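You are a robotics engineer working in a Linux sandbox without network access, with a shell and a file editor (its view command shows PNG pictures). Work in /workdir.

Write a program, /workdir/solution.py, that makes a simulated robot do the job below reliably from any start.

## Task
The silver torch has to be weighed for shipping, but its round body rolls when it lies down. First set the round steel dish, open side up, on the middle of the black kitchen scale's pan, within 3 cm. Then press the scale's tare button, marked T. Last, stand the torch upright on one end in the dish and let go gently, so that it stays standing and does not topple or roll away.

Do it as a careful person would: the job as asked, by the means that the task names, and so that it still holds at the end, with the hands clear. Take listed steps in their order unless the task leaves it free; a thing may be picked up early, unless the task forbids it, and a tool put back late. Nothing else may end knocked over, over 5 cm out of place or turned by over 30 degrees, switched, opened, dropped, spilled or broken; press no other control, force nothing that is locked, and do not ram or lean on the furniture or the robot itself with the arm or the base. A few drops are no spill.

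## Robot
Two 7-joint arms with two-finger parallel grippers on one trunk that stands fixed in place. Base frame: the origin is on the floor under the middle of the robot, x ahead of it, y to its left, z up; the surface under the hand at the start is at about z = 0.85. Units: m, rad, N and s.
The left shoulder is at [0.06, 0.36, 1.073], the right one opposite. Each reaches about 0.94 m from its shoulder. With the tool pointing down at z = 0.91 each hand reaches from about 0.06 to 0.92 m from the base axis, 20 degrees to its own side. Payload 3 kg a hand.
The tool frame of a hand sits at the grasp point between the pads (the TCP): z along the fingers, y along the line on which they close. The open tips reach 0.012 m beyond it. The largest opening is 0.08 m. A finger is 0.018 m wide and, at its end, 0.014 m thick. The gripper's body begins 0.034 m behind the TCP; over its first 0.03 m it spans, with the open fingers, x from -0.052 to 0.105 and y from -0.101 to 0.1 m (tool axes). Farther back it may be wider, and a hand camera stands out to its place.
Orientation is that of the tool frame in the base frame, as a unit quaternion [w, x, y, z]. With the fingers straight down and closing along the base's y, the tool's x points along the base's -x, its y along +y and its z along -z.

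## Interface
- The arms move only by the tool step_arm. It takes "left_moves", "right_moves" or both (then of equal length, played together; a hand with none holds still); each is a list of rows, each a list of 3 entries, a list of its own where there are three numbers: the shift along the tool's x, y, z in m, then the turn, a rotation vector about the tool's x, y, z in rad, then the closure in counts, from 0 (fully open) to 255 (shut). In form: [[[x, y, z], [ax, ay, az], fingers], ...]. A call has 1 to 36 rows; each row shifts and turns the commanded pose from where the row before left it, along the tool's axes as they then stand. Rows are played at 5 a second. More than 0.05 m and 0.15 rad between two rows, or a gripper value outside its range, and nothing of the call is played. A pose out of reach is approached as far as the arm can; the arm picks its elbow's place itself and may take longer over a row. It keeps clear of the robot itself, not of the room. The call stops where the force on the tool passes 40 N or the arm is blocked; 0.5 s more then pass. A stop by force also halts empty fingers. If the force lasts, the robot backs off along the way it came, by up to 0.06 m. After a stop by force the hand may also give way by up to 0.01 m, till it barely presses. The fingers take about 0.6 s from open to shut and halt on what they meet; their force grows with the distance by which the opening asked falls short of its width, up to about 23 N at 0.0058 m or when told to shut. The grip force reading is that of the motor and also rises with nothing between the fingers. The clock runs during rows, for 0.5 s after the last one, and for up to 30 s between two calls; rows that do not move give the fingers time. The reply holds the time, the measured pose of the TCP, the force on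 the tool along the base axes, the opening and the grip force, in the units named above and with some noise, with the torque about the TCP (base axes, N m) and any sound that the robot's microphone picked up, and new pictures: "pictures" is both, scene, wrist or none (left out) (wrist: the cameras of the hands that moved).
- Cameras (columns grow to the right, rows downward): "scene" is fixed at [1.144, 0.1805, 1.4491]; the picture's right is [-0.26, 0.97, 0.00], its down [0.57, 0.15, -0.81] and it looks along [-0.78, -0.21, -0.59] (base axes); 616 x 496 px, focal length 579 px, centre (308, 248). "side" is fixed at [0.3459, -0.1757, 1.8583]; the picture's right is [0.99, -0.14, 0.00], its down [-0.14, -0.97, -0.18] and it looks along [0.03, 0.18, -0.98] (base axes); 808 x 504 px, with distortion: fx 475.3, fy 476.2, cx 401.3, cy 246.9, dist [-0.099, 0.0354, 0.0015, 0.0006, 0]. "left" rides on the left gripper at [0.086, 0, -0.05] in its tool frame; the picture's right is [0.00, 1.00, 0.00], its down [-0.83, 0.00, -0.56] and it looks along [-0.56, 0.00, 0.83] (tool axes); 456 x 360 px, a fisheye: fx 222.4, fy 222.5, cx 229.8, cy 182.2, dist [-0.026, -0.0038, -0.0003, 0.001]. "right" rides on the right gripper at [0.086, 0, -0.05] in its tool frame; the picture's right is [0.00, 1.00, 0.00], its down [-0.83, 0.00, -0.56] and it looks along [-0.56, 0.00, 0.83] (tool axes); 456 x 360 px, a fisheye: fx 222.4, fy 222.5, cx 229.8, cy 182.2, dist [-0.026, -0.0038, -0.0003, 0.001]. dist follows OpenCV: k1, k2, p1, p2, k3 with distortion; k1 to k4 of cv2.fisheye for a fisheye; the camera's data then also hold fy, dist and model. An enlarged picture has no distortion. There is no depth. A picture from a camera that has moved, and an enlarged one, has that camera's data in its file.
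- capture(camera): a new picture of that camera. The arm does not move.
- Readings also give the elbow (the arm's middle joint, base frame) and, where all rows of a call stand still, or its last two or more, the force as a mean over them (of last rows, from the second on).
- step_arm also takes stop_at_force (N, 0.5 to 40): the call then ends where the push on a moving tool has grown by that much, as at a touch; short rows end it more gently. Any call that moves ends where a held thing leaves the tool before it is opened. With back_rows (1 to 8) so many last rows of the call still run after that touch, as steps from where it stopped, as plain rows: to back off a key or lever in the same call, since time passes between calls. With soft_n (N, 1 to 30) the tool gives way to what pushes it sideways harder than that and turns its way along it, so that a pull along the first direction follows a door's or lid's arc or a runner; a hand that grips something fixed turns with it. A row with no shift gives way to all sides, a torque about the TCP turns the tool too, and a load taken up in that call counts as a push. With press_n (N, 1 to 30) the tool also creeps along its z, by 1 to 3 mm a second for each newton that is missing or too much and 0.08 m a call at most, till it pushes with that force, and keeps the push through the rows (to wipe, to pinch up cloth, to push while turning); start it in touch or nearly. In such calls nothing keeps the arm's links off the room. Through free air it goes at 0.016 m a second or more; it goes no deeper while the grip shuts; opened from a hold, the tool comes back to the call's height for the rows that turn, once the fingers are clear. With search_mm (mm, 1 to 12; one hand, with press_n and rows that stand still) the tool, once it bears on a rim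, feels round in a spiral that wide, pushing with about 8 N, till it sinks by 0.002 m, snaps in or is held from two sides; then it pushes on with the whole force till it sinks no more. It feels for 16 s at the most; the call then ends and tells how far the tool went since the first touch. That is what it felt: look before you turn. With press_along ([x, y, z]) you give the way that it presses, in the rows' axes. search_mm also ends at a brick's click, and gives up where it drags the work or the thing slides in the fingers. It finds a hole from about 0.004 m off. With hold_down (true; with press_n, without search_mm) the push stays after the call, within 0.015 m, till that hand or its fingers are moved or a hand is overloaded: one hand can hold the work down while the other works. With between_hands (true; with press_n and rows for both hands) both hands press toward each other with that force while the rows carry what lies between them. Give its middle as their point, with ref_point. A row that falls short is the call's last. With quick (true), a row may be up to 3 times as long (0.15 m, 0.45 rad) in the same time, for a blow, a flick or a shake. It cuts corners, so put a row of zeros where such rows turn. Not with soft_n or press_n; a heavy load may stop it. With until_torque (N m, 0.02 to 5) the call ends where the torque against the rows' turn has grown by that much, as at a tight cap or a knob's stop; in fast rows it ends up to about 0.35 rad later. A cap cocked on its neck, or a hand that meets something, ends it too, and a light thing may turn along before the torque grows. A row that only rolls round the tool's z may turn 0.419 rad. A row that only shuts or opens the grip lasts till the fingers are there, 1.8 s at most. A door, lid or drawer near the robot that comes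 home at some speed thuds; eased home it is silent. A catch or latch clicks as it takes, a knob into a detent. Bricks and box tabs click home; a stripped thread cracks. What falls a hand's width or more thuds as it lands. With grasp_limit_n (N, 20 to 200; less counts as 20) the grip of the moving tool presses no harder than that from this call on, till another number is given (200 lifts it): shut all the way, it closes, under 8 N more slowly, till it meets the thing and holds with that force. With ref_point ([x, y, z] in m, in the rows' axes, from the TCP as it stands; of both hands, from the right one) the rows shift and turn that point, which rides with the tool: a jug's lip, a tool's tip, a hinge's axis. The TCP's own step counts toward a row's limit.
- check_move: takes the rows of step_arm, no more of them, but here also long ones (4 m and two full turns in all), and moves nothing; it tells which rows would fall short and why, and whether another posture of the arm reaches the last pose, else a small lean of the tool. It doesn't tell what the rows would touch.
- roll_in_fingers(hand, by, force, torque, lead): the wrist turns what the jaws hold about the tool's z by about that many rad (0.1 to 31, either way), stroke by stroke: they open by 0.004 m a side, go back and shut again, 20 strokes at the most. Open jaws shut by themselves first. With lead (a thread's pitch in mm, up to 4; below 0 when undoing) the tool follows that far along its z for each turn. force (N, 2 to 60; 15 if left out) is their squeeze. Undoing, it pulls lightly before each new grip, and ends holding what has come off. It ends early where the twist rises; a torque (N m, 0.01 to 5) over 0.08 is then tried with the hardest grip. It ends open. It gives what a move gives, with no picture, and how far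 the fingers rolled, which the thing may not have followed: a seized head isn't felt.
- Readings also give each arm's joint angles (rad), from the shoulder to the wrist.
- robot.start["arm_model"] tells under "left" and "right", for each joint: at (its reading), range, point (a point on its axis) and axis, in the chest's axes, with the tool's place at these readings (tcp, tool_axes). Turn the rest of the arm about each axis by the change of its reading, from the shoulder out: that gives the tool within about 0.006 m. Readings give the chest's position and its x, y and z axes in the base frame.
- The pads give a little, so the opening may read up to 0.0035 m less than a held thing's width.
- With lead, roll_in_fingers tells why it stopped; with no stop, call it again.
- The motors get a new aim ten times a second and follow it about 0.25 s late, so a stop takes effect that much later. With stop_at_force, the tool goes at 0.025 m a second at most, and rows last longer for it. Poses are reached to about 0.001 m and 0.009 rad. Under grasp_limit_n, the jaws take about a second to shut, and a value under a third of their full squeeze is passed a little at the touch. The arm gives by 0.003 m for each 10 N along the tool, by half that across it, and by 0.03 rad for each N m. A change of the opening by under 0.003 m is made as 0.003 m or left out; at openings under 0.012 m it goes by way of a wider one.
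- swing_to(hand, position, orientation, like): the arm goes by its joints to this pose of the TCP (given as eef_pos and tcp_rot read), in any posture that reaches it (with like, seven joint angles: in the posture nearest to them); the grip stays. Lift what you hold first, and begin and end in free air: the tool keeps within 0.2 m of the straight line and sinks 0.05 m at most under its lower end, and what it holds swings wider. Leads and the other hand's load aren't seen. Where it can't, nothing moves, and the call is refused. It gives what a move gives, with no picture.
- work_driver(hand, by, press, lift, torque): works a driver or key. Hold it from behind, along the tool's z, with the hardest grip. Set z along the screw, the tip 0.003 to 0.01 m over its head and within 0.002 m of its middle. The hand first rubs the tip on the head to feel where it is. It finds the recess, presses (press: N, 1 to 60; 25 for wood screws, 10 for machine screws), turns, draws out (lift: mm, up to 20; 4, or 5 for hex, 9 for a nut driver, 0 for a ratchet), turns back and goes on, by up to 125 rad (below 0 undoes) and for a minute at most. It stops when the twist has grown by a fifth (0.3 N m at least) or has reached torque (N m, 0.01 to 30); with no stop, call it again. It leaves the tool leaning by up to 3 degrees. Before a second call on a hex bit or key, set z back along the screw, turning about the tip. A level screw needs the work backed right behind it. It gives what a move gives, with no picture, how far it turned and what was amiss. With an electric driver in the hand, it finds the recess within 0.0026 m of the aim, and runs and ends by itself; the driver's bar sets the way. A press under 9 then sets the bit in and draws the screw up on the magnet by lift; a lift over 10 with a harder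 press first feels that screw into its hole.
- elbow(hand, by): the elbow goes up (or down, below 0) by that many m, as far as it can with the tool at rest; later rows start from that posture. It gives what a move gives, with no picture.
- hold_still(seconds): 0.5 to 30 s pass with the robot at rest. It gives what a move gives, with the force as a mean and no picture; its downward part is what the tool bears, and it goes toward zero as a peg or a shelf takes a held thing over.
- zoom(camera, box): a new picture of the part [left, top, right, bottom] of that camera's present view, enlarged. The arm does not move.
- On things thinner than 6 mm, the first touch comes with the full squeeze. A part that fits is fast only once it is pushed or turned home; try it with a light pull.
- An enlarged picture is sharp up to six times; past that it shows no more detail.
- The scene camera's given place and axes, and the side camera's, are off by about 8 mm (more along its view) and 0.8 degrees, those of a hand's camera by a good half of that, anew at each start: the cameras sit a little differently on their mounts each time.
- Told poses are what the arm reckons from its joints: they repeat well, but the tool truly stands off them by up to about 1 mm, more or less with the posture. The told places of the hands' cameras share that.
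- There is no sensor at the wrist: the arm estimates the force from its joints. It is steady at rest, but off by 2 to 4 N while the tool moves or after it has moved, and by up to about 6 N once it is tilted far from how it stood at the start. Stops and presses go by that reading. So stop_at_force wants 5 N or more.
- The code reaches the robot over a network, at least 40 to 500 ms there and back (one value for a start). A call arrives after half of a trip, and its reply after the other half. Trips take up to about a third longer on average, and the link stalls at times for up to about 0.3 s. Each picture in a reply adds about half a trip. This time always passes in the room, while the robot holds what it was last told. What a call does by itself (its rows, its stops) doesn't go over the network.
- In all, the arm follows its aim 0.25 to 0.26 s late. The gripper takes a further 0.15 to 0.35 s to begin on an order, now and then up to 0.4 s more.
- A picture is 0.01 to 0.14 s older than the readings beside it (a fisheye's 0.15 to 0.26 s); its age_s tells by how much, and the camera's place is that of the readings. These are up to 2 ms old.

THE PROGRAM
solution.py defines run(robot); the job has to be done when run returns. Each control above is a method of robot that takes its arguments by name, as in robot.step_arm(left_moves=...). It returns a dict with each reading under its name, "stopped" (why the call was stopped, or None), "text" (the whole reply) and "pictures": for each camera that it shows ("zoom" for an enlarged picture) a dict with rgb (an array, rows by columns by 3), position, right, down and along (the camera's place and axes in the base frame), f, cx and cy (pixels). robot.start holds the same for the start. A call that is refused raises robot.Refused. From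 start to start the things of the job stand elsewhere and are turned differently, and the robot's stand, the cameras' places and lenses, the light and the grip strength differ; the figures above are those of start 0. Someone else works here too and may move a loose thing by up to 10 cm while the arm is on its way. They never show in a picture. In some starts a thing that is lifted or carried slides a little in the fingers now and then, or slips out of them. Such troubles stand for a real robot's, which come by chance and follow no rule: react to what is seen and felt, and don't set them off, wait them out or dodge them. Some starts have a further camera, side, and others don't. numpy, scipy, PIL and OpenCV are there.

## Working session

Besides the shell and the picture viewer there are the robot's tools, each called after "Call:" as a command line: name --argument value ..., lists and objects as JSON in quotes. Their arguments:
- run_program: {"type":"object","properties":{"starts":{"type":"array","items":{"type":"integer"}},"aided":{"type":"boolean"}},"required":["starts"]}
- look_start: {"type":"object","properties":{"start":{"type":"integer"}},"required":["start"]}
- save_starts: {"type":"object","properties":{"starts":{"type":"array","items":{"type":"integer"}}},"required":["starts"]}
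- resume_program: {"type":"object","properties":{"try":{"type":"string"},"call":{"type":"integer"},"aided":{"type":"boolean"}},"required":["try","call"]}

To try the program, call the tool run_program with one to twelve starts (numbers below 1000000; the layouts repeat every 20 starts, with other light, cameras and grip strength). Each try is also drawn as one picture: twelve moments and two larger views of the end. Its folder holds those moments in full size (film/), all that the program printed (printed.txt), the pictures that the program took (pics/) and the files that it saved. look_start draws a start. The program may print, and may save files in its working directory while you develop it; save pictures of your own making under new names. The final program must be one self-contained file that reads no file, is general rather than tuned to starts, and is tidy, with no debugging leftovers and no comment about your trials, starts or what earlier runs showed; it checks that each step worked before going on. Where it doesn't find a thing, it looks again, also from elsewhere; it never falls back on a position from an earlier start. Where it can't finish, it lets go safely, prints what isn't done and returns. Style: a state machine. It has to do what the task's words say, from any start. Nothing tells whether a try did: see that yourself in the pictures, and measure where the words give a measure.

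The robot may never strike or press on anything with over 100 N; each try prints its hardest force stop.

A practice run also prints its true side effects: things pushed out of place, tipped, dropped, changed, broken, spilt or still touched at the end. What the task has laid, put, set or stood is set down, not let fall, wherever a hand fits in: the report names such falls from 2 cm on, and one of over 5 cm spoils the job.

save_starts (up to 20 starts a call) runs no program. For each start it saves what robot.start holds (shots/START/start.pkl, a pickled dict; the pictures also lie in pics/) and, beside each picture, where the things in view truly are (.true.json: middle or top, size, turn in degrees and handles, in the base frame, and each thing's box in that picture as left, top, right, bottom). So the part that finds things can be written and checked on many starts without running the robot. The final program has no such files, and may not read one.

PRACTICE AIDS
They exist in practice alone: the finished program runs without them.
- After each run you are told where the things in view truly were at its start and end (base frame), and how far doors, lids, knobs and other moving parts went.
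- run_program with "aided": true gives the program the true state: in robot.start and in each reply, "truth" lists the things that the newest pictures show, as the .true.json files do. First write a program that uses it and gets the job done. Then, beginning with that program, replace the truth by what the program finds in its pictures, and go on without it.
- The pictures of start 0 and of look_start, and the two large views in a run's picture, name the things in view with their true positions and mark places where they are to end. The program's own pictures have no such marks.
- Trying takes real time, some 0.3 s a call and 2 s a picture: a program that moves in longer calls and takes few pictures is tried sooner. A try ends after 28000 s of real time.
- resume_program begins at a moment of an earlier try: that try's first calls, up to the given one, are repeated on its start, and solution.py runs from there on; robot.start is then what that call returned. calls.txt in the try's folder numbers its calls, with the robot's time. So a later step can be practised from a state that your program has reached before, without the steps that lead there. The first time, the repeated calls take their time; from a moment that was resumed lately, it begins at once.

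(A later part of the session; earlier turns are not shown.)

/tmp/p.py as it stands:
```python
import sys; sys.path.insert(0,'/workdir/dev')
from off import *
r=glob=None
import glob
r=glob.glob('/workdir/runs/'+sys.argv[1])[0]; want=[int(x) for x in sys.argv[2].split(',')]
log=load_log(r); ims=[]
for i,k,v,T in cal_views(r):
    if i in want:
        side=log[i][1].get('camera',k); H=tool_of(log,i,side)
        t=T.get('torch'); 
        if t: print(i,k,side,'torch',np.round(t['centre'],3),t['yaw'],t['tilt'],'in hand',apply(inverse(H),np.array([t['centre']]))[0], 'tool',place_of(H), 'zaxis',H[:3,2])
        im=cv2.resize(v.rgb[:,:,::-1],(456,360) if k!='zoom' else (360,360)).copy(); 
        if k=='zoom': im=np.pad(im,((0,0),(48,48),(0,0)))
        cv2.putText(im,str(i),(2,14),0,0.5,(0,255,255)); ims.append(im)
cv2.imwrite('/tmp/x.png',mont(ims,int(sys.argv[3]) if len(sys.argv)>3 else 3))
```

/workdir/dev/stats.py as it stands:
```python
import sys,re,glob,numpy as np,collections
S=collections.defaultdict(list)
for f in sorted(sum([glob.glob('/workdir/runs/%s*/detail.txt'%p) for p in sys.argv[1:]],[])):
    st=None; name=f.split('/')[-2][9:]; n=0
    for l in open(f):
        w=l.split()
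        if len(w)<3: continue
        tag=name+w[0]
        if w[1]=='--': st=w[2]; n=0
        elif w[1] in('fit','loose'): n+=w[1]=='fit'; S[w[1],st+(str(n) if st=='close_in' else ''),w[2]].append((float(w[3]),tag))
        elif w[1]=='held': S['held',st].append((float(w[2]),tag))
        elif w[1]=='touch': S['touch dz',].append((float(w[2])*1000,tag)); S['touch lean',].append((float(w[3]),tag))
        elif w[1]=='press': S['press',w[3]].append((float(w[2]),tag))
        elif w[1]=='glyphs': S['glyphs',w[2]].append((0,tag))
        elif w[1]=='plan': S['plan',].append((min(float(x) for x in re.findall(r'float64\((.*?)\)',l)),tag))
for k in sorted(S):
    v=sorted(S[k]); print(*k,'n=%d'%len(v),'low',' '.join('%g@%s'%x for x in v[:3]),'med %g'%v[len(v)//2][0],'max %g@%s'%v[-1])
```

Call:
run_program --starts '[71,72,73,74,75,76,77,78,79]' --aided true

```text
start 71: the program ran to its end; ended at 169 s after 91 calls; force stops 0; side effects: none; picture: runs/017_start71/film.png
truly, at the start (base frame, m): steel parts dish middle [0.389, 0.084, 0.871], turned 90.0 degrees; kitchen scale pan top [0.678, 0.181, 0.868], turned -87.0 degrees; kitchen scale tare button middle [0.577, 0.12, 0.869], slid to -0.0 (shut 0.0, open 0.002); torch middle [0.44, -0.209, 0.872], turned 77.0 degrees; parts dish top [0.389, 0.084, 0.864], turned 90.0 degrees; lid middle [0.59, -0.41, 1.06], turned -70.0 degrees; index card middle [0.58, -0.27, 0.851], turned -85.0 degrees; water bottle middle [0.59, -0.41, 0.956], turned -70.0 degrees; ink pad middle [0.64, -0.09, 0.858], turned -94.0 degrees; rubber stamp middle [0.58, 0.01, 0.889], turned -82.0 degrees; pen middle [0.64, 0.32, 0.855], turned -10.0 degrees; grey laptop right key middle [0.675, 0.473, 0.873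], slid to -0.0 (shut 0.0, open 0.002); pencil middle [0.823, -0.067, 0.927], turned -90.0 degrees; grey laptop down key middle [0.675, 0.491, 0.873], slid to -0.0 (shut 0.0, open 0.002); grey laptop end key middle [0.693, 0.473, 0.873], slid to -0.0 (shut 0.0, open 0.002); pencil middle [0.837, -0.067, 0.927], turned -90.0 degrees
truly, at the end (base frame, m): steel parts dish middle [0.677, 0.185, 0.889], turned 136.0 degrees; kitchen scale pan top [0.678, 0.181, 0.868], turned -87.0 degrees; kitchen scale tare button middle [0.577, 0.12, 0.869], slid to -0.0 (shut 0.0, open 0.002); torch middle [0.665, 0.19, 0.964], turned 4.0 degrees; parts dish top [0.677, 0.185, 0.882], turned 136.0 degrees; lid middle [0.59, -0.41, 1.06], turned -70.0 degrees; water bottle middle [0.59, -0.41, 0.956], turned -70.0 degrees; index card middle [0.58, -0.27, 0.851], turned -85.0 degrees; pen middle [0.64, 0.32, 0.855], turned -10.0 degrees; kitchen scale middle [0.66, 0.18, 0.859], turned -87.0 degrees; ink pad middle [0.64, -0.09, 0.858], turned -94.0 degrees; rubber stamp middle [0.58, 0.01, 0.889], turned -82.0 degrees
truly, parts that move: kitchen scale tare button slides from 0 (shut) to 2 (open) mm: -0 at the start, -0 to 1.5 on the way, -0 at the end; grey laptop right key slides from 0 (shut) to 2 (open) mm: -0 at the start, -0 to -0 on the way, -0 at the end; grey laptop down key slides from 0 (shut) to 2 (open) mm: -0 at the start, -0 to -0 on the way, -0 at the end; grey laptop end key slides from 0 (shut) to 2 (open) mm: -0 at the start, -0 to -0 on the way, -0 at the end; grey laptop shift key slides from 0 (shut) to 2 (open) mm: -0 at the start, -0 to -0 on the way, -0 at the end; right cupboard left door turns from 0 (shut) to 100 (open) degrees: 0 at the start,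 0 to 0 on the way, 0 at the end; grey laptop enter key slides from 0 (shut) to 2 (open) mm: -0 at the start, -0 to -0 on the way, -0 at the end; grey laptop backspace key slides from 0 (shut) to 2 (open) mm: -0 at the start, -0 to -0 on the way, -0 at the end
Done: the dish is on the pan, the scale is tared and the torch stands in the dish.

start 72: the program ran to its end; ended at 277 s after 160 calls; force stops 0; side effects: none; picture: runs/017_start72/film.png
truly, at the start (base frame, m): steel parts dish middle [0.455, 0.032, 0.871], turned -179.0 degrees; kitchen scale pan top [0.678, 0.181, 0.868], turned -87.0 degrees; kitchen scale tare button middle [0.577, 0.12, 0.869], slid to -0.0 (shut 0.0, open 0.002); torch middle [0.397, -0.237, 0.872], turned 8.0 degrees; parts dish top [0.455, 0.032, 0.864], turned -179.0 degrees; lid middle [0.59, -0.41, 1.06], turned -70.0 degrees; pen middle [0.64, 0.32, 0.855], turned -10.0 degrees; ink pad middle [0.64, -0.09, 0.858], turned -94.0 degrees; kitchen scale middle [0.66, 0.18, 0.859], turned -87.0 degrees; index card middle [0.58, -0.27, 0.851], turned -85.0 degrees; water bottle middle [0.59, -0.41, 0.956], turned -70.0 degrees; rubber stamp middle [0.58, 0.01, 0.889], turned -82.0 degrees; grey laptop right key middle [0.675, 0.473, 0.873], slid to -0.0 (shut 0.0, open 0.002); grey laptop end key middle [0.693, 0.473, 0.873], slid to -0.0 (shut 0.0, open 0.002); grey laptop pgdn key middle [0.71, 0.473, 0.873], slid to -0.0 (shut 0.0, open 0.002); grey laptop down key middle [0.675, 0.491, 0.873], slid to -0.0 (shut 0.0, open 0.002)
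truly, at the end (base frame, m): steel parts dish middle [0.679, 0.183, 0.889], turned -142.0 degrees; kitchen scale pan top [0.678, 0.181, 0.868], turned -87.0 degrees; kitchen scale tare button middle [0.577, 0.12, 0.869], slid to -0.0 (shut 0.0, open 0.002); torch middle [0.681, 0.186, 0.964], turned 168.0 degrees; parts dish top [0.679, 0.183, 0.882], turned -142.0 degrees; water bottle middle [0.59, -0.41, 0.956], turned -70.0 degrees; index card middle [0.58, -0.27, 0.851], turned -85.0 degrees; pen middle [0.64, 0.32, 0.855], turned -10.0 degrees; kitchen scale middle [0.66, 0.18, 0.859], turned -87.0 degrees; ink pad middle [0.64, -0.09, 0.858], turned -94.0 degrees; rubber stamp middle [0.58, 0.01, 0.889], turned -82.0 degrees
truly, parts that move: kitchen scale tare button slides from 0 (shut) to 2 (open) mm: -0 at the start, -0 to 1.5 on the way, -0 at the end; grey laptop right key slides from 0 (shut) to 2 (open) mm: -0 at the start, -0 to -0 on the way, -0 at the end; grey laptop end key slides from 0 (shut) to 2 (open) mm: -0 at the start, -0 to -0 on the way, -0 at the end; grey laptop pgdn key slides from 0 (shut) to 2 (open) mm: -0 at the start, -0 to -0 on the way, -0 at the end; grey laptop down key slides from 0 (shut) to 2 (open) mm: -0 at the start, -0 to -0 on the way, -0 at the end; right cupboard left door turns from 0 (shut) to 100 (open) degrees: 0 at the start, 0 to 0 on the way, 0 at the end; grey laptop pgup key slides from 0 (shut) to 2 (open) mm: -0 at the start, -0 to -0 on the way, -0 at the end; grey laptop enter key slides from 0 (shut) to 2 (open) mm: -0 at the start, -0 to -0 on the way, -0 at the end
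The dish is not where it was seen before.
Setback in carry: the load has slipped out of the fingers
Setback in carry: the load has slipped out of the fingers
Done: the dish is on the pan, the scale is tared and the torch stands in the dish.

start 73: the program ran to its end; ended at 191 s after 105 calls; force stops 0; side effects: none; picture: runs/017_start73/film.png
truly, at the start (base frame, m): steel parts dish middle [0.391, 0.077, 0.871], turned -112.0 degrees; kitchen scale pan top [0.678, 0.081, 0.868], turned -87.0 degrees; kitchen scale tare button middle [0.577, 0.021, 0.869], slid to -0.0 (shut 0.0, open 0.002); torch middle [0.469, -0.224, 0.872], turned -71.0 degrees; parts dish top [0.391, 0.077, 0.864], turned -112.0 degrees; rubber stamp middle [0.58, -0.09, 0.889], turned -82.0 degrees; ink pad middle [0.64, -0.19, 0.858], turned -94.0 degrees; pen middle [0.64, 0.22, 0.855], turned -10.0 degrees; index card middle [0.58, -0.37, 0.851], turned -85.0 degrees; lid middle [0.59, -0.51, 1.06], turned -70.0 degrees; grey laptop right key middle [0.675, 0.373, 0.873], slid to -0.0 (shut 0.0, open 0.002); kitchen scale middle [0.66, 0.08, 0.859], turned -87.0 degrees; grey laptop end key middle [0.692, 0.373, 0.873], slid to -0.0 (shut 0.0, open 0.002); grey laptop down key middle [0.675, 0.391, 0.873], slid to -0.0 (shut 0.0, open 0.002); grey laptop pgdn key middle [0.71, 0.373, 0.873], slid to -0.0 (shut 0.0, open 0.002); grey laptop up key middle [0.674, 0.409, 0.873], slid to -0.0 (shut 0.0, open 0.002)
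truly, at the end (base frame, m): steel parts dish middle [0.679, 0.084, 0.889], turned -144.0 degrees; kitchen scale pan top [0.678, 0.081, 0.868], turned -87.0 degrees; kitchen scale tare button middle [0.577, 0.021, 0.869], slid to -0.0 (shut 0.0, open 0.002); torch middle [0.671, 0.083, 0.964], turned 29.0 degrees; parts dish top [0.679, 0.084, 0.882], turned -144.0 degrees; rubber stamp middle [0.58, -0.09, 0.889], turned -82.0 degrees; ink pad middle [0.64, -0.19, 0.858], turned -94.0 degrees; pen middle [0.64, 0.22, 0.855], turned -10.0 degrees; kitchen scale middle [0.66, 0.08, 0.859], turned -87.0 degrees; lid middle [0.59, -0.51, 1.06], turned -70.0 degrees; index card middle [0.58, -0.37, 0.851], turned -85.0 degrees; pencil middle [0.823, -0.167, 0.927], turned -90.0 degrees; grey laptop right key middle [0.675, 0.373, 0.873], slid to -0.0 (shut 0.0, open 0.002); pencil middle [0.837, -0.167, 0.927], turned -90.0 degrees; grey laptop end key middle [0.692, 0.373, 0.873], slid to -0.0 (shut 0.0, open 0.002); grey laptop down key middle [0.675, 0.391, 0.873], slid to -0.0 (shut 0.0, open 0.002)
truly, parts that move: kitchen scale tare button slides from 0 (shut) to 2 (open) mm: -0 at the start, -0 to 1.4 on the way, -0 at the end; grey laptop right key slides from 0 (shut) to 2 (open) mm: -0 at the start, -0 to -0 on the way, -0 at the end; grey laptop end key slides from 0 (shut) to 2 (open) mm: -0 at the start, -0 to -0 on the way, -0 at the end; grey laptop down key slides from 0 (shut) to 2 (open) mm: -0 at the start, -0 to -0 on the way, -0 at the end; grey laptop pgdn key slides from 0 (shut) to 2 (open) mm: -0 at the start, -0 to -0 on the way, -0 at the end; grey laptop up key slides from 0 (shut) to 2 (open) mm: -0 at the start, -0 to -0 on the way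, -0 at the end; right cupboard left door turns from 0 (shut) to 100 (open) degrees: 0 at the start, 0 to 0 on the way, 0 at the end; grey laptop left key slides from 0 (shut) to 2 (open) mm: -0 at the start, -0 to -0 on the way, -0 at the end
Setback in survey: the torch was not found
Done: the dish is on the pan, the scale is tared and the torch stands in the dish.

start 74: the program ran to its end; ended at 276 s after 140 calls; force stops 0; side effects: none; picture: runs/017_start74/film.png
truly, at the start (base frame, m): steel parts dish middle [0.528, 0.193, 0.871], turned -175.0 degrees; kitchen scale pan top [0.778, 0.131, 0.868], turned -87.0 degrees; kitchen scale tare button middle [0.677, 0.07, 0.869], slid to -0.0 (shut 0.0, open 0.002); torch middle [0.474, -0.276, 0.872], turned -133.0 degrees; parts dish top [0.528, 0.193, 0.864], turned -175.0 degrees; lid middle [0.69, -0.46, 1.06], turned -70.0 degrees; ink pad middle [0.74, -0.14, 0.858], turned -94.0 degrees; index card middle [0.68, -0.32, 0.851], turned -85.0 degrees; rubber stamp middle [0.68, -0.04, 0.889], turned -82.0 degrees; water bottle middle [0.69, -0.46, 0.956], turned -70.0 degrees; demo flyer middle [0.535, 0.52, 0.85], its own corners [[0.451, 0.423, 0.85], [0.598, 0.408, 0.85], [0.62, 0.617, 0.85], [0.473, 0.632, 0.85]], 100% lying open; pen middle [0.74, 0.27, 0.855], turned -10.0 degrees; grey laptop right key middle [0.775, 0.423, 0.873], slid to -0.0 (shut 0.0, open 0.002); grey laptop down key middle [0.775, 0.441, 0.873], slid to -0.0 (shut 0.0, open 0.002); grey laptop up key middle [0.774, 0.459, 0.873], slid to -0.0 (shut 0.0, open 0.002); grey laptop end key middle [0.793, 0.423, 0.873], slid to -0.0 (shut 0.0, open 0.002)
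truly, at the end (base frame, m): steel parts dish middle [0.785, 0.129, 0.889], turned -139.0 degrees; kitchen scale pan top [0.778, 0.131, 0.868], turned -87.0 degrees; kitchen scale tare button middle [0.677, 0.07, 0.869], slid to -0.0 (shut 0.0, open 0.002); torch middle [0.784, 0.131, 0.964], turned -65.0 degrees; parts dish top [0.785, 0.129, 0.882], turned -139.0 degrees; lid middle [0.69, -0.46, 1.06], turned -70.0 degrees; water bottle middle [0.69, -0.46, 0.956], turned -70.0 degrees; index card middle [0.68, -0.32, 0.851], turned -85.0 degrees; demo flyer middle [0.535, 0.52, 0.85], its own corners [[0.451, 0.423, 0.85], [0.598, 0.408, 0.85], [0.62, 0.617, 0.85], [0.473, 0.632, 0.85]], 100% lying open
truly, parts that move: kitchen scale tare button slides from 0 (shut) to 2 (open) mm: -0 at the start, -0 to 1.4 on the way, -0 at the end; grey laptop right key slides from 0 (shut) to 2 (open) mm: -0 at the start, -0 to -0 on the way, -0 at the end; grey laptop down key slides from 0 (shut) to 2 (open) mm: -0 at the start, -0 to -0 on the way, -0 at the end; grey laptop up key slides from 0 (shut) to 2 (open) mm: -0 at the start, -0 to -0 on the way, -0 at the end; grey laptop end key slides from 0 (shut) to 2 (open) mm: -0 at the start, -0 to -0 on the way, -0 at the end; grey laptop left key slides from 0 (shut) to 2 (open) mm: -0 at the start, -0 to -0 on the way, -0 at the end; grey laptop shift key slides from 0 (shut) to 2 (open) mm: -0 at the start, -0 to -0 on the way, -0 at the end; grey laptop pgdn key slides from 0 (shut) to 2 (open) mm: -0 at the start, -0 to -0 on the way, -0 at the end
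Setback in carry: the load has slipped out of the fingers
Setback in carry: the load has slipped out of the fingers
Done: the dish is on the pan, the scale is tared and the torch stands in the dish.

start 75: the program ran to its end; ended at 221 s after 123 calls; force stops 0; side effects: none; picture: runs/017_start75/film.png
truly, at the start (base frame, m): steel parts dish middle [0.447, 0.114, 0.871], turned -9.0 degrees; kitchen scale pan top [0.678, 0.081, 0.868], turned -87.0 degrees; kitchen scale tare button middle [0.577, 0.02, 0.869], slid to -0.0 (shut 0.0, open 0.002); torch middle [0.418, -0.398, 0.872], turned 81.0 degrees; parts dish top [0.447, 0.114, 0.864], turned -9.0 degrees; pen middle [0.64, 0.22, 0.855], turned -10.0 degrees; grey laptop right key middle [0.675, 0.373, 0.873], slid to -0.0 (shut 0.0, open 0.002); kitchen scale middle [0.66, 0.08, 0.859], turned -87.0 degrees; grey laptop end key middle [0.693, 0.373, 0.873], slid to -0.0 (shut 0.0, open 0.002); ink pad middle [0.64, -0.19, 0.858], turned -94.0 degrees; grey laptop down key middle [0.675, 0.391, 0.873], slid to -0.0 (shut 0.0, open 0.002); grey laptop pgdn key middle [0.71, 0.373, 0.873], slid to -0.0 (shut 0.0, open 0.002); rubber stamp middle [0.58, -0.09, 0.889], turned -82.0 degrees; index card middle [0.58, -0.37, 0.851], turned -85.0 degrees; grey laptop pgup key middle [0.728, 0.373, 0.873], slid to -0.0 (shut 0.0, open 0.002); lid middle [0.59, -0.51, 1.06], turned -70.0 degrees
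truly, at the end (base frame, m): steel parts dish middle [0.679, 0.081, 0.889], turned -29.0 degrees; kitchen scale pan top [0.678, 0.081, 0.868], turned -87.0 degrees; kitchen scale tare button middle [0.577, 0.02, 0.869], slid to -0.0 (shut 0.0, open 0.002); torch middle [0.674, 0.081, 0.964], turned -19.0 degrees; parts dish top [0.679, 0.081, 0.882], turned -29.0 degrees; rubber stamp middle [0.58, -0.09, 0.889], turned -82.0 degrees; ink pad middle [0.64, -0.19, 0.858], turned -94.0 degrees; pen middle [0.64, 0.22, 0.855], turned -10.0 degrees; kitchen scale middle [0.66, 0.08, 0.859], turned -87.0 degrees; lid middle [0.59, -0.51, 1.06], turned -70.0 degrees; index card middle [0.58, -0.37, 0.851], turned -85.0 degrees; pencil middle [0.823, -0.167, 0.927], turned -90.0 degrees; grey laptop right key middle [0.675, 0.373, 0.873], slid to -0.0 (shut 0.0, open 0.002); grey laptop end key middle [0.693, 0.373, 0.873], slid to -0.0 (shut 0.0, open 0.002); pencil middle [0.837, -0.167, 0.927], turned -90.0 degrees; grey laptop down key middle [0.675, 0.391, 0.873], slid to -0.0 (shut 0.0, open 0.002)
truly, parts that move: kitchen scale tare button slides from 0 (shut) to 2 (open) mm: -0 at the start, -0 to 1.5 on the way, -0 at the end; grey laptop right key slides from 0 (shut) to 2 (open) mm: -0 at the start, -0 to -0 on the way, -0 at the end; grey laptop end key slides from 0 (shut) to 2 (open) mm: -0 at the start, -0 to -0 on the way, -0 at the end; grey laptop down key slides from 0 (shut) to 2 (open) mm: -0 at the start, -0 to -0 on the way, -0 at the end; grey laptop pgdn key slides from 0 (shut) to 2 (open) mm: -0 at the start, -0 to -0 on the way, -0 at the end; grey laptop pgup key slides from 0 (shut) to 2 (open) mm: -0 at the start, -0 to -0 on the way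, -0 at the end; grey laptop up key slides from 0 (shut) to 2 (open) mm: -0 at the start, -0 to -0 on the way, -0 at the end; grey laptop left key slides from 0 (shut) to 2 (open) mm: -0 at the start, -0 to -0 on the way, -0 at the end
Setback in survey: the torch was not found
Done: the dish is on the pan, the scale is tared and the torch stands in the dish.

start 76: the program ran to its end; ended at 172 s after 103 calls; force stops 0; side effects: none; picture: runs/017_start76/film.png
truly, at the start (base frame, m): steel parts dish middle [0.365, 0.21, 0.871], turned 128.0 degrees; kitchen scale pan top [0.628, 0.181, 0.868], turned -87.0 degrees; kitchen scale tare button middle [0.527, 0.12, 0.869], slid to -0.0 (shut 0.0, open 0.002); torch middle [0.379, -0.283, 0.872], turned 147.0 degrees; parts dish top [0.365, 0.21, 0.864], turned 128.0 degrees; ink pad middle [0.59, -0.09, 0.858], turned -94.0 degrees; grey laptop right key middle [0.625, 0.473, 0.873], slid to -0.0 (shut 0.0, open 0.002); pen middle [0.59, 0.32, 0.855], turned -10.0 degrees; grey laptop end key middle [0.643, 0.473, 0.873], slid to -0.0 (shut 0.0, open 0.002); grey laptop down key middle [0.625, 0.491, 0.873], slid to -0.0 (shut 0.0, open 0.002); grey laptop pgdn key middle [0.66, 0.473, 0.873], slid to -0.0 (shut 0.0, open 0.002); lid middle [0.54, -0.41, 1.06], turned -70.0 degrees; grey laptop up key middle [0.624, 0.509, 0.873], slid to -0.0 (shut 0.0, open 0.002); grey laptop pgup key middle [0.678, 0.473, 0.873], slid to -0.0 (shut 0.0, open 0.002); index card middle [0.53, -0.27, 0.851], turned -85.0 degrees; grey laptop shift key middle [0.642, 0.507, 0.873], slid to -0.0 (shut 0.0, open 0.002)
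truly, at the end (base frame, m): steel parts dish middle [0.63, 0.185, 0.889], turned 117.0 degrees; kitchen scale pan top [0.628, 0.181, 0.868], turned -87.0 degrees; kitchen scale tare button middle [0.527, 0.12, 0.869], slid to -0.0 (shut 0.0, open 0.002); torch middle [0.625, 0.186, 0.964], turned -6.0 degrees; parts dish top [0.63, 0.185, 0.882], turned 117.0 degrees; lid middle [0.54, -0.41, 1.06], turned -70.0 degrees; water bottle middle [0.54, -0.41, 0.956], turned -70.0 degrees; index card middle [0.53, -0.27, 0.851], turned -85.0 degrees; pen middle [0.59, 0.32, 0.855], turned -10.0 degrees; kitchen scale middle [0.61, 0.18, 0.859], turned -87.0 degrees; ink pad middle [0.59, -0.09, 0.858], turned -94.0 degrees; rubber stamp middle [0.53, 0.01, 0.889], turned -82.0 degrees; grey laptop right key middle [0.625, 0.473, 0.873], slid to -0.0 (shut 0.0, open 0.002); grey laptop down key middle [0.625, 0.491, 0.873], slid to -0.0 (shut 0.0, open 0.002); grey laptop end key middle [0.643, 0.473, 0.873], slid to -0.0 (shut 0.0, open 0.002)
truly, parts that move: kitchen scale tare button slides from 0 (shut) to 2 (open) mm: -0 at the start, -0 to 1.5 on the way, -0 at the end; grey laptop right key slides from 0 (shut) to 2 (open) mm: -0 at the start, -0 to -0 on the way, -0 at the end; grey laptop end key slides from 0 (shut) to 2 (open) mm: -0 at the start, -0 to -0 on the way, -0 at the end; grey laptop down key slides from 0 (shut) to 2 (open) mm: -0 at the start, -0 to -0 on the way, -0 at the end; grey laptop pgdn key slides from 0 (shut) to 2 (open) mm: -0 at the start, -0 to -0 on the way, -0 at the end; grey laptop up key slides from 0 (shut) to 2 (open) mm: -0 at the start, -0 to -0 on the way, -0 at the end; grey laptop pgup key slides from 0 (shut) to 2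 (open) mm: -0 at the start, -0 to -0 on the way, -0 at the end; grey laptop shift key slides from 0 (shut) to 2 (open) mm: -0 at the start, -0 to -0 on the way, -0 at the end
Done: the dish is on the pan, the scale is tared and the torch stands in the dish.

start 77: the program ran to its end; ended at 163 s after 106 calls; force stops 0; side effects: none; picture: runs/017_start77/film.png
truly, at the start (base frame, m): steel parts dish middle [0.363, 0.098, 0.871], turned -90.0 degrees; kitchen scale pan top [0.628, 0.081, 0.868], turned -87.0 degrees; kitchen scale tare button middle [0.527, 0.02, 0.869], slid to -0.0 (shut 0.0, open 0.002); torch middle [0.341, -0.342, 0.872], turned -113.0 degrees; parts dish top [0.363, 0.098, 0.864], turned -90.0 degrees; ink pad middle [0.59, -0.19, 0.858], turned -94.0 degrees; pen middle [0.59, 0.22, 0.855], turned -10.0 degrees; rubber stamp middle [0.53, -0.09, 0.889], turned -82.0 degrees; lid middle [0.54, -0.51, 1.06], turned -70.0 degrees; pencil middle [0.773, -0.167, 0.927], turned -90.0 degrees; index card middle [0.53, -0.37, 0.851], turned -85.0 degrees; grey laptop right key middle [0.625, 0.373, 0.873], slid to -0.0 (shut 0.0, open 0.002); pencil middle [0.787, -0.167, 0.927], turned -90.0 degrees; grey laptop end key middle [0.643, 0.373, 0.873], slid to -0.0 (shut 0.0, open 0.002); grey laptop down key middle [0.625, 0.391, 0.873], slid to -0.0 (shut 0.0, open 0.002); kitchen scale middle [0.61, 0.08, 0.859], turned -87.0 degrees
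truly, at the end (base frame, m): steel parts dish middle [0.628, 0.078, 0.889], turned -140.0 degrees; kitchen scale pan top [0.628, 0.081, 0.868], turned -87.0 degrees; kitchen scale tare button middle [0.527, 0.02, 0.869], slid to -0.0 (shut 0.0, open 0.002); torch middle [0.622, 0.076, 0.964], turned 11.0 degrees; parts dish top [0.628, 0.078, 0.882], turned -140.0 degrees; rubber stamp middle [0.53, -0.09, 0.889], turned -82.0 degrees; ink pad middle [0.59, -0.19, 0.858], turned -94.0 degrees; pen middle [0.59, 0.22, 0.855], turned -10.0 degrees; kitchen scale middle [0.61, 0.08, 0.859], turned -87.0 degrees; lid middle [0.54, -0.51, 1.06], turned -70.0 degrees; pencil middle [0.773, -0.167, 0.927], turned -90.0 degrees; pencil middle [0.787, -0.167, 0.927], turned -90.0 degrees; grey laptop right key middle [0.625, 0.373, 0.873], slid to -0.0 (shut 0.0, open 0.002); index card middle [0.53, -0.37, 0.851], turned -85.0 degrees; grey laptop end key middle [0.643, 0.373, 0.873], slid to -0.0 (shut 0.0, open 0.002); pen pot middle [0.78, -0.15, 0.899], turned -90.0 degrees
truly, parts that move: kitchen scale tare button slides from 0 (shut) to 2 (open) mm: -0 at the start, -0 to 1.5 on the way, -0 at the end; grey laptop right key slides from 0 (shut) to 2 (open) mm: -0 at the start, -0 to -0 on the way, -0 at the end; grey laptop end key slides from 0 (shut) to 2 (open) mm: -0 at the start, -0 to -0 on the way, -0 at the end; grey laptop down key slides from 0 (shut) to 2 (open) mm: -0 at the start, -0 to -0 on the way, -0 at the end; grey laptop up key slides from 0 (shut) to 2 (open) mm: -0 at the start, -0 to -0 on the way, -0 at the end; grey laptop space key slides from 0 (shut) to 2 (open) mm: -0 at the start, -0 to -0 on the way, -0 at the end; grey laptop alt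 key slides from 0 (shut) to 2 (open) mm: -0 at the start, -0 to -0 on the way, -0 at the end; grey laptop ctrl key slides from 0 (shut) to 2 (open) mm: -0 at the start, -0 to -0 on the way, -0 at the end
Setback in survey: the torch was not found
Done: the dish is on the pan, the scale is tared and the torch stands in the dish.

start 78: the program ran to its end; ended at 150 s after 90 calls; force stops 0; side effects: none; picture: runs/017_start78/film.png
truly, at the start (base frame, m): steel parts dish middle [0.405, 0.204, 0.871], turned -127.0 degrees; kitchen scale pan top [0.678, 0.131, 0.868], turned -87.0 degrees; kitchen scale tare button middle [0.577, 0.07, 0.869], slid to -0.0 (shut 0.0, open 0.002); torch middle [0.44, -0.09, 0.872], turned 78.0 degrees; parts dish top [0.405, 0.204, 0.864], turned -127.0 degrees; pencil middle [0.823, -0.117, 0.927], turned -90.0 degrees; pencil middle [0.837, -0.117, 0.927], turned -90.0 degrees; ink pad middle [0.64, -0.14, 0.858], turned -94.0 degrees; pen pot middle [0.83, -0.1, 0.899], turned -90.0 degrees; rubber stamp middle [0.58, -0.04, 0.889], turned -82.0 degrees; lid middle [0.59, -0.46, 1.06], turned -70.0 degrees; index card middle [0.58, -0.32, 0.851], turned -85.0 degrees; grey laptop down key middle [0.675, 0.441, 0.873], slid to -0.0 (shut 0.0, open 0.002); grey laptop up key middle [0.674, 0.459, 0.873], slid to -0.0 (shut 0.0, open 0.002); grey laptop right key middle [0.675, 0.423, 0.873], slid to -0.0 (shut 0.0, open 0.002); grey laptop left key middle [0.674, 0.476, 0.873], slid to -0.0 (shut 0.0, open 0.002)
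truly, at the end (base frame, m): steel parts dish middle [0.68, 0.127, 0.889], turned -108.0 degrees; kitchen scale pan top [0.678, 0.131, 0.868], turned -87.0 degrees; kitchen scale tare button middle [0.577, 0.07, 0.869], slid to -0.0 (shut 0.0, open 0.002); torch middle [0.675, 0.128, 0.964], turned -22.0 degrees; parts dish top [0.68, 0.127, 0.882], turned -108.0 degrees; lid middle [0.59, -0.46, 1.06], turned -70.0 degrees; water bottle middle [0.59, -0.46, 0.956], turned -70.0 degrees; index card middle [0.58, -0.32, 0.851], turned -85.0 degrees; pen middle [0.64, 0.27, 0.855], turned -10.0 degrees; ink pad middle [0.64, -0.14, 0.858], turned -94.0 degrees; rubber stamp middle [0.58, -0.04, 0.889], turned -82.0 degrees; demo flyer middle [0.435, 0.52, 0.85], its own corners [[0.351, 0.423, 0.85], [0.498, 0.408, 0.85], [0.52, 0.617, 0.85], [0.373, 0.632, 0.85]], 100% lying open; kitchen scale middle [0.66, 0.13, 0.859], turned -87.0 degrees
truly, parts that move: kitchen scale tare button slides from 0 (shut) to 2 (open) mm: -0 at the start, -0 to 1.5 on the way, -0 at the end; grey laptop down key slides from 0 (shut) to 2 (open) mm: -0 at the start, -0 to -0 on the way, -0 at the end; grey laptop up key slides from 0 (shut) to 2 (open) mm: -0 at the start, -0 to -0 on the way, -0 at the end; grey laptop right key slides from 0 (shut) to 2 (open) mm: -0 at the start, -0 to -0 on the way, -0 at the end; grey laptop left key slides from 0 (shut) to 2 (open) mm: -0 at the start, -0 to -0 on the way, -0 at the end; grey laptop end key slides from 0 (shut) to 2 (open) mm: -0 at the start, -0 to -0 on the way, -0 at the end; grey laptop shift key slides from 0 (shut) to 2 (open) mm: -0 at the start, -0 to -0 on the way, -0 at the end; grey laptop pgdn key slides from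 0 (shut) to 2 (open) mm: -0 at the start, -0 to -0 on the way, -0 at the end
Done: the dish is on the pan, the scale is tared and the torch stands in the dish.

start 79: the program ran to its end; ended at 270 s after 158 calls; force stops 0; side effects: none; picture: runs/017_start79/film.png
truly, at the start (base frame, m): steel parts dish middle [0.405, 0.205, 0.871], turned 101.0 degrees; kitchen scale pan top [0.678, 0.131, 0.868], turned -87.0 degrees; kitchen scale tare button middle [0.577, 0.07, 0.869], slid to -0.0 (shut 0.0, open 0.002); torch middle [0.473, -0.37, 0.872], turned -103.0 degrees; parts dish top [0.405, 0.205, 0.864], turned 101.0 degrees; lid middle [0.59, -0.46, 1.06], turned -70.0 degrees; pen middle [0.64, 0.27, 0.855], turned -10.0 degrees; kitchen scale middle [0.66, 0.13, 0.859], turned -87.0 degrees; ink pad middle [0.64, -0.14, 0.858], turned -94.0 degrees; index card middle [0.58, -0.32, 0.851], turned -85.0 degrees; rubber stamp middle [0.58, -0.04, 0.889], turned -82.0 degrees; water bottle middle [0.59, -0.46, 0.956], turned -70.0 degrees; grey laptop right key middle [0.675, 0.423, 0.873], slid to -0.0 (shut 0.0, open 0.002); grey laptop down key middle [0.675, 0.441, 0.873], slid to -0.0 (shut 0.0, open 0.002); grey laptop end key middle [0.693, 0.423, 0.873], slid to -0.0 (shut 0.0, open 0.002); pencil middle [0.823, -0.117, 0.927], turned -90.0 degrees
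truly, at the end (base frame, m): steel parts dish middle [0.678, 0.125, 0.889], turned 44.0 degrees; kitchen scale pan top [0.678, 0.131, 0.868], turned -87.0 degrees; kitchen scale tare button middle [0.577, 0.07, 0.869], slid to -0.0 (shut 0.0, open 0.002); torch middle [0.678, 0.121, 0.964], turned -89.0 degrees; parts dish top [0.678, 0.125, 0.882], turned 44.0 degrees; lid middle [0.59, -0.46, 1.06], turned -70.0 degrees; water bottle middle [0.59, -0.46, 0.956], turned -70.0 degrees; index card middle [0.58, -0.32, 0.851], turned -85.0 degrees; pen middle [0.64, 0.27, 0.855], turned -10.0 degrees; ink pad middle [0.64, -0.14, 0.858], turned -94.0 degrees; rubber stamp middle [0.58, -0.04, 0.889], turned -82.0 degrees; demo flyer middle [0.435, 0.52, 0.85], its own corners [[0.351, 0.423, 0.85], [0.498, 0.408, 0.85], [0.52, 0.617, 0.85], [0.373, 0.632, 0.85]], 100% lying open; kitchen scale middle [0.66, 0.13, 0.859], turned -87.0 degrees; grey laptop right key middle [0.675, 0.423, 0.873], slid to -0.0 (shut 0.0, open 0.002); grey laptop down key middle [0.675, 0.441, 0.873], slid to -0.0 (shut 0.0, open 0.002)
truly, parts that move: kitchen scale tare button slides from 0 (shut) to 2 (open) mm: -0 at the start, -0 to 1.4 on the way, -0 at the end; grey laptop right key slides from 0 (shut) to 2 (open) mm: -0 at the start, -0 to -0 on the way, -0 at the end; grey laptop down key slides from 0 (shut) to 2 (open) mm: -0 at the start, -0 to -0 on the way, -0 at the end; grey laptop end key slides from 0 (shut) to 2 (open) mm: -0 at the start, -0 to -0 on the way, -0 at the end; grey laptop pgdn key slides from 0 (shut) to 2 (open) mm: -0 at the start, -0 to -0 on the way, -0 at the end; grey laptop up key slides from 0 (shut) to 2 (open) mm: -0 at the start, -0 to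 -0 on the way, -0 at the end; grey laptop pgup key slides from 0 (shut) to 2 (open) mm: -0 at the start, -0 to -0 on the way, -0 at the end; right cupboard right door turns from 0 (shut) to 100 (open) degrees: 0 at the start, 0 to 0 on the way, 0 at the end
The dish is not where it was seen before.
The dish is not where it was seen before.
Setback in carry: the load has slipped out of the fingers
Done: the dish is on the pan, the scale is tared and the torch stands in the dish.
```

```bash
cd /workdir; for s in 73 75 77; do echo == $s; grep -B22 -A10 "not found" runs/017_start$s/detail.txt | cut -c1-120| grep -v loose; done; python dev/stats.py 017 2>&1 | tail -30
```

```text
== 73
[89] fit dish 0.64 [0.677 0.085 0.868] 0.0
[90] fit torch 0.21 [0.659 0.108 0.901] 1.61
[91] fit torch 0.18 [0.648 0.638 0.869] 1.61
[92] fit torch 0.18 [0.688 0.097 0.901] 1.61
[93] fit torch 0.28 [0.398 0.39  0.869] 1.61
[94] fit torch 0.21 [0.789 0.404 0.869] 1.61
[95] fit torch 0.15 [0.791 0.404 0.869] 1.61
[96] fit torch 0.23 [0.441 0.501 0.869] 1.61
[96] Setback in survey: the torch was not found
[96] -- recover
[96] -- survey
[102] fit scale 0.75 [0.676 0.082 0.85 ] 0.0
[103] fit dish 0.67 [0.677 0.085 0.868] 0.0
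[104] fit torch 0.61 [0.672 0.086 0.964] 0.0
[105] glyphs 4
[105] -- choose
[105] -- finish
[105] Done: the dish is on the pan, the scale is tared and the torch stands in the dish.
== 75
[109] fit torch 0.19 [0.47  0.498 0.869] 1.61
[110] fit torch 0.26 [0.4   0.389 0.869] 1.61
[111] fit torch 0.28 [0.4   0.39  0.869] 1.61
[112] fit torch 0.18 [ 0.625 -0.413  0.869] 1.61
[113] fit torch 0.18 [ 0.615 -0.561  0.869] 1.61
[114] fit torch 0.2 [ 0.689 -0.351  0.869] 1.61
[114] Setback in survey: the torch was not found
[114] -- recover
[114] -- survey
[120] fit scale 0.72 [0.677 0.082 0.85 ] 0.0
[121] fit dish 0.71 [0.678 0.081 0.868] 0.0
[122] fit torch 0.7 [0.676 0.08  0.964] 0.0
[123] glyphs 4
[123] -- choose
[123] -- finish
[123] Done: the dish is on the pan, the scale is tared and the torch stands in the dish.
== 77
[90] fit dish 0.62 [0.628 0.076 0.868] 0.0
[91] fit torch 0.2 [0.673 0.109 0.901] 1.61
[92] fit torch 0.22 [0.736 0.454 0.869] 1.61
[93] fit torch 0.28 [0.396 0.499 0.869] 1.61
[94] fit torch 0.29 [ 0.731 -0.381  0.869] 1.61
[95] fit torch 0.36 [0.354 0.39  0.869] 1.61
[96] fit torch 0.24 [ 0.714 -0.546  0.869] 1.61
[97] fit torch 0.3 [ 0.765 -0.409  0.869] 1.61
[97] Setback in survey: the torch was not found
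[97] -- recover
[97] -- survey
[103] fit scale 0.75 [0.626 0.081 0.85 ] 0.0
[104] fit dish 0.77 [0.627 0.078 0.868] 0.0
[105] fit torch 0.6 [0.624 0.077 0.964] 0.0
[106] glyphs 4
[106] -- choose
[106] -- finish
[106] Done: the dish is on the pan, the scale is tared and the torch stands in the dish.
fit close_in1 dish n=12 low 0.6@72[25] 0.66@72[15] 0.68@71[15] med 0.74 max 0.82@73[16]
fit close_in1 scale n=9 low 0.69@78[44] 0.69@79[60] 0.72@73[45] med 0.73 max 0.76@74[43]
fit close_in1 torch n=15 low 0.38@71[66] 0.41@78[66] 0.42@74[90] med 0.49 max 0.63@79[108]
fit close_in2 dish n=11 low 0.62@76[24] 0.62@78[18] 0.67@72[18] med 0.71 max 0.89@79[18]
fit close_in2 scale n=9 low 0.54@76[54] 0.55@71[47] 0.56@73[48] med 0.57 max 0.69@78[47]
fit close_in2 torch n=15 low 0.32@74[93] 0.39@75[87] 0.42@72[139] med 0.47 max 0.62@71[67]
fit close_in3 torch n=2 low 0.4@75[88] 0.44@71[70] med 0.44 max 0.44@71[70]
fit survey dish n=46 low 0.52@77[89] 0.55@74[107] 0.55@74[138] med 0.75 max 0.91@78[8]
fit survey scale n=45 low 0.65@77[88] 0.66@77[37] 0.67@71[58] med 0.69 max 0.89@74[6]
fit survey torch n=110 low 0.08@74[108] 0.1@72[94] 0.11@72[98] med 0.32 max 0.7@75[122]
glyphs 2 n=24 low 0@71[10] 0@71[61] 0@72[101] med 0 max 0@79[77]
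glyphs 4 n=18 low 0@71[39] 0@71[91] 0@72[160] med 0 max 0@79[55]
held align n=18 low 0.6@75[30] 0.61@76[30] 0.65@74[23] med 0.85 max 0.92@79[142]
held carry n=18 low 0.57@75[28] 0.63@74[21] 0.64@79[38] med 0.83 max 0.96@74[123]
held set_down n=18 low 0.62@75[32] 0.62@76[32] 0.65@79[42] med 0.87 max 0.94@79[144]
loose close_in1 torch n=5 low 0.22@74[65] 0.26@74[90] 0.34@76[79] med 0.34 max 0.44@73[67]
loose close_in2 torch n=4 low 0.3@74[93] 0.31@74[68] 0.34@79[111] med 0.34 max 0.36@77[70]
loose survey torch n=146 low 0.03@75[77] 0.04@74[108] 0.05@75[50] med 0.25 max 0.48@75[45]
plan n=36 low 4.5@76[46] 4.6@71[39] 4.6@72[49] med 25.9 max 47.9@73[11]
press True n=9 low 0.8811@71[49] 0.8811@73[50] 0.8812@78[49] med 0.8813 max 0.8819@79[65]
touch dz n=19 low -2@75[32] -1@77[27] -0.7@71[26] med 1.2 max 3.3@71[78]
touch lean n=19 low 0@79[144] 0@79[90] 0.001@73[27] med 0.006 max 0.021@71[78]
```

```bash
cd /workdir; python /tmp/p.py 017_start73 90,104 2; cp /tmp/x.png /tmp/x1.png; python /tmp/p.py 017_start75 108,122 2; cp /tmp/x.png /tmp/x2.png; python /tmp/p.py 017_start77 91,105 2; cp /tmp/x.png /tmp/x3.png; python -c "
import cv2,numpy as np
cv2.imwrite('/tmp/x.png',np.vstack([cv2.imread('/tmp/x%d.png'%i) for i in (1,2,3)]))"; grep -n "fit torch" runs/017_start75/detail.txt | head -30; cat dev/off.py
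```

```text
90 zoom left torch [0.671 0.083 0.964] 29.0 93 in hand [-0.271 -0.168  0.207] tool [0.4   0.251 1.17 ] zaxis [ 0.002  0.    -1.   ]
104 zoom left torch [0.671 0.083 0.964] 29.0 93 in hand [-0.15  -0.087  0.227] tool [0.52 0.17 1.19] zaxis [ 0.002  0.    -1.   ]
108 zoom left torch [0.674 0.081 0.964] -19.0 93 in hand [-0.273 -0.17   0.207] tool [0.4   0.25  1.171] zaxis [ 0.004  0.002 -1.   ]
122 zoom left torch [0.674 0.081 0.964] -19.0 93 in hand [-0.154 -0.091  0.226] tool [0.519 0.171 1.19 ] zaxis [ 0.004  0.002 -1.   ]
91 zoom left torch [0.622 0.076 0.964] 11.0 93 in hand [-0.222 -0.174  0.207] tool [0.4  0.25 1.17] zaxis [ 0.002  0.    -1.   ]
105 zoom left torch [0.622 0.076 0.964] 11.0 93 in hand [-0.101 -0.095  0.226] tool [0.52 0.17 1.19] zaxis [ 0.002  0.002 -1.   ]
4:[10] fit torch 0.45 [ 0.414 -0.398  0.869] 1.61
7:[11] fit torch 0.19 [0.47  0.498 0.869] 1.61
9:[12] fit torch 0.28 [0.4   0.389 0.869] 1.61
12:[13] fit torch 0.18 [ 0.626 -0.41   0.869] 1.61
15:[14] fit torch 0.29 [0.4   0.39  0.869] 1.61
19:[15] fit torch 0.17 [ 0.541 -0.573  0.869] 1.61
43:[44] fit torch 0.45 [ 0.414 -0.398  0.869] 1.61
46:[45] fit torch 0.42 [ 0.414 -0.399  0.869] 1.61
50:[46] fit torch 0.28 [0.399 0.39  0.869] 1.61
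53:[47] fit torch 0.21 [0.47  0.498 0.869] 1.61
55:[48] fit torch 0.11 [0.645 0.58  0.869] 1.61
57:[49] fit torch 0.19 [ 0.756 -0.293  0.869] 1.61
61:[50] fit torch 0.21 [0.651 0.384 0.869] 1.61
78:[72] fit torch 0.47 [ 0.414 -0.398  0.869] 1.61
80:[73] fit torch 0.45 [ 0.414 -0.398  0.869] 1.61
83:[74] fit torch 0.27 [0.399 0.39  0.869] 1.61
86:[75] fit torch 0.21 [0.472 0.498 0.869] 1.61
89:[76] fit torch 0.12 [0.661 0.564 0.869] 1.61
92:[77] fit torch 0.14 [0.651 0.435 0.869] 1.61
96:[78] fit torch 0.24 [ 0.695 -0.355  0.869] 1.61
106:[84] fit torch 0.42 [ 0.417 -0.402  0.869] 1.61
109:[87] fit torch 0.39 [ 0.417 -0.4    0.869] 1.61
111:[88] fit torch 0.4 [ 0.417 -0.4    0.869] 1.61
125:[108] fit torch 0.17 [0.697 0.103 0.901] 1.61
129:[109] fit torch 0.19 [0.47  0.498 0.869] 1.61
133:[110] fit torch 0.26 [0.4   0.389 0.869] 1.61
136:[111] fit torch 0.28 [0.4   0.39  0.869] 1.61
140:[112] fit torch 0.18 [ 0.625 -0.413  0.869] 1.61
143:[113] fit torch 0.18 [ 0.615 -0.561  0.869] 1.61
146:[114] fit torch 0.2 [ 0.689 -0.351  0.869] 1.61
import sys, pickle, time; sys.path.insert(0,'/workdir/dev')
from sol import *; from summ import truth; from mont import mont
np.set_printoptions(precision=3,suppress=True,linewidth=160)
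def views_of(d,start=None):
    start=start or d
    balls=np.vstack([ArmModel(start,s).balls(np.array([d[s+'_joint angles']]),d[s+'_width'])[0] for s in('left','right')])
    return {k:View(p,balls) for k,p in d['pictures'].items()}
def true_poses(T):
    o={}
    if 'steel parts dish' in T: o[Dish]=shift(*T['steel parts dish']['centre'][:2],T['steel parts dish']['centre'][2]-0.021)
    if 'kitchen scale pan' in T: o[Scale]=shift(*T['kitchen scale pan']['top'][:2],TABLE)@turn(z=np.radians(T['kitchen scale pan']['yaw']+90))
    if 'torch' in T: o[Torch]=shift(*T['torch']['centre'][:2],TABLE)@turn(z=np.radians(T['torch']['yaw']+180))@Torch.LYING
    return o
def draw(v,things,scale=1,edges=False,mask=True):
    im=v.rgb.copy()
    if mask: im[v.free_range<5]=(im[v.free_range<5]*[0.6,0.6,1]).astype(np.uint8)
    if edges: im[np.hypot(v.edges[...,0],v.edges[...,1])>0.3]=(0,200,0)
    im=cv2.resize(im,None,fx=scale,fy=scale,interpolation=cv2.INTER_CUBIC)
    for th,p in things:
        pts,t,c,_,w=th.outline(apply(inverse(p),v.eye[None])); w=np.broadcast_to(w,(1,len(c)))
        for q,ww in zip(v.project(apply(p,pts.reshape(-1,3))),w[0]):
            if ww: cv2.circle(im,tuple(np.rint((q+.5)*scale-.5).astype(int)),1,(255,0,0),-1)
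    return im[:,:,::-1]
def load_log(path):
    """list of (name, kw, reply, balls, truth-so-far)"""
    log=pickle.load(open(path+'/log.pkl','rb')); start=log[0][2]; st={}; T={}; out=[]
    M={s:ArmModel(start,s) for s in('left','right')}
    for n,kw,d in log:
        for p in (d.get('pictures') or {}).values():
            if 'png' in p: p['rgb']=cv2.imdecode(p.pop('png'),1)
        st.update({k:v for k,v in d.items() if k.startswith(('left_','right_'))})
        T=dict(T); T.update({t['name']:t for t in d.get('truth',[])})
        balls=np.vstack([M[s].balls(np.array([st[s+'_joint angles']]),st[s+'_width'])[0] for s in M])
        out.append((n,kw,d,balls,T))
    return out
def pics_of(path):
    return [(i,k,View(p,b),T) for i,(n,kw,d,b,T) in enumerate(load_log(path)) for k,p in (d.get('pictures') or {}).items()]
def tool_of(log,i,side):
    for n,kw,d,b,T in log[i::-1]:
        if side+'_eef_pos' in d:
            w,x,y,z=d[side+'_tcp_rot']; return pose(d[side+'_eef_pos'],Rotation.from_quat((x,y,z,w)).as_rotvec())
def cal_views(path):
    log=load_log(path); C={}; out=[]
    for i,(nm,kw,d,b,T) in enumerate(log):
        for k,p in (d.get('pictures') or {}).items():
            cam=kw.get('camera') if k=='zoom' else k
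            if cam in('left','right'):
                H=tool_of(log,i,cam)
                if cam not in C: C[cam]=mount_correction(p,H)[1]
                out.append((i,k,View(p,b,H@C[cam]@inverse(H)),T))
    return out
def dataset():
    for n,vs,tp in pickle.load(open('/tmp/D.pkl','rb')):
        out=[]
        for cam,eye,axes,free in vs:
            v=View(cam,np.zeros((0,4))); v.eye,v.axes,v.free_range=eye,axes,free; v.bare,v.metal=v._materials()[:2]; out.append(v)
        yield n,out,{k:tp[k.NAME] for k in (Dish,Scale,Torch) if k.NAME in tp}
def torch_truth(t):
    "exact pose from yaw and tilt; tilt is the head's dip below level, from the pose at rest"
    return shift(*t['centre'])@turn(z=np.radians(t['yaw']+180))@turn(y=np.radians(abs(92.3-t['tilt'])))
def all_views(pat='*',keep=None):
    import glob,os
    for f in sorted(glob.glob('/tmp/V/%s.pkl'%pat)):
        for i,k,cam,eye,axes,free,tp in pickle.load(open(f,'rb')):
            name='%s:%d'%(os.path.basename(f)[:-4],i)
            if keep and not keep(name,k,eye,tp): continue
            cam=dict(cam); cam['rgb']=cv2.imdecode(cam.pop('png'),1)
            v=View(cam,np.zeros((0,4))); v.eye,v.axes,v.free_range=eye,axes,free.astype(np.float32); v.bare,v.metal=v._materials()[:2]
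            yield name,k,v,{t:tp[t.NAME] for t in (Dish,Scale,Torch) if t.NAME in tp}
def visible(v,th,p):
    P=apply(p,th.BALLS[:,:3])[None]; return v.sees(P,v.project(P)).mean()
def held_views(kind):
    for n,i,name,cam,eye,axes,free,H,t,g in pickle.load(open('/tmp/H.pkl','rb')):
        if (name=='torch')!=(kind=='torch'): continue
        cam=dict(cam); cam['rgb']=cv2.imdecode(cam.pop('png'),1)
        v=View(cam,np.zeros((0,4))); v.eye,v.axes,v.free_range=eye,axes,free.astype(np.float32); v.bare,v.metal=v._materials()[:2]
        yield '%s:%d'%(n[9:],i),v,H,t,g
def held_truth(H,t):
    "torch pose: axis in the plane across the closing line, leaning as told"
    a=np.radians(t['tilt']-90); fwd=H[:3,2]*[1,1,0]; 
    return shift(*t['centre'])@turn(z=heading(fwd))@turn(y=-a)
def map_runs():
    for n,idx,vs,Ts in pickle.load(open('/tmp/M.pkl','rb')):
        V=[]
        for i,cam,eye,axes,free in vs:
            cam=dict(cam); cam['rgb']=cv2.imdecode(cam.pop('png'),1)
            v=View(cam,np.zeros((0,4))); v.eye,v.axes,v.free_range=eye,axes,free.astype(np.float32); v.bare,v.metal=v._materials()[:2]; V.append((i,v))
        yield n[9:],idx,V,Ts
```

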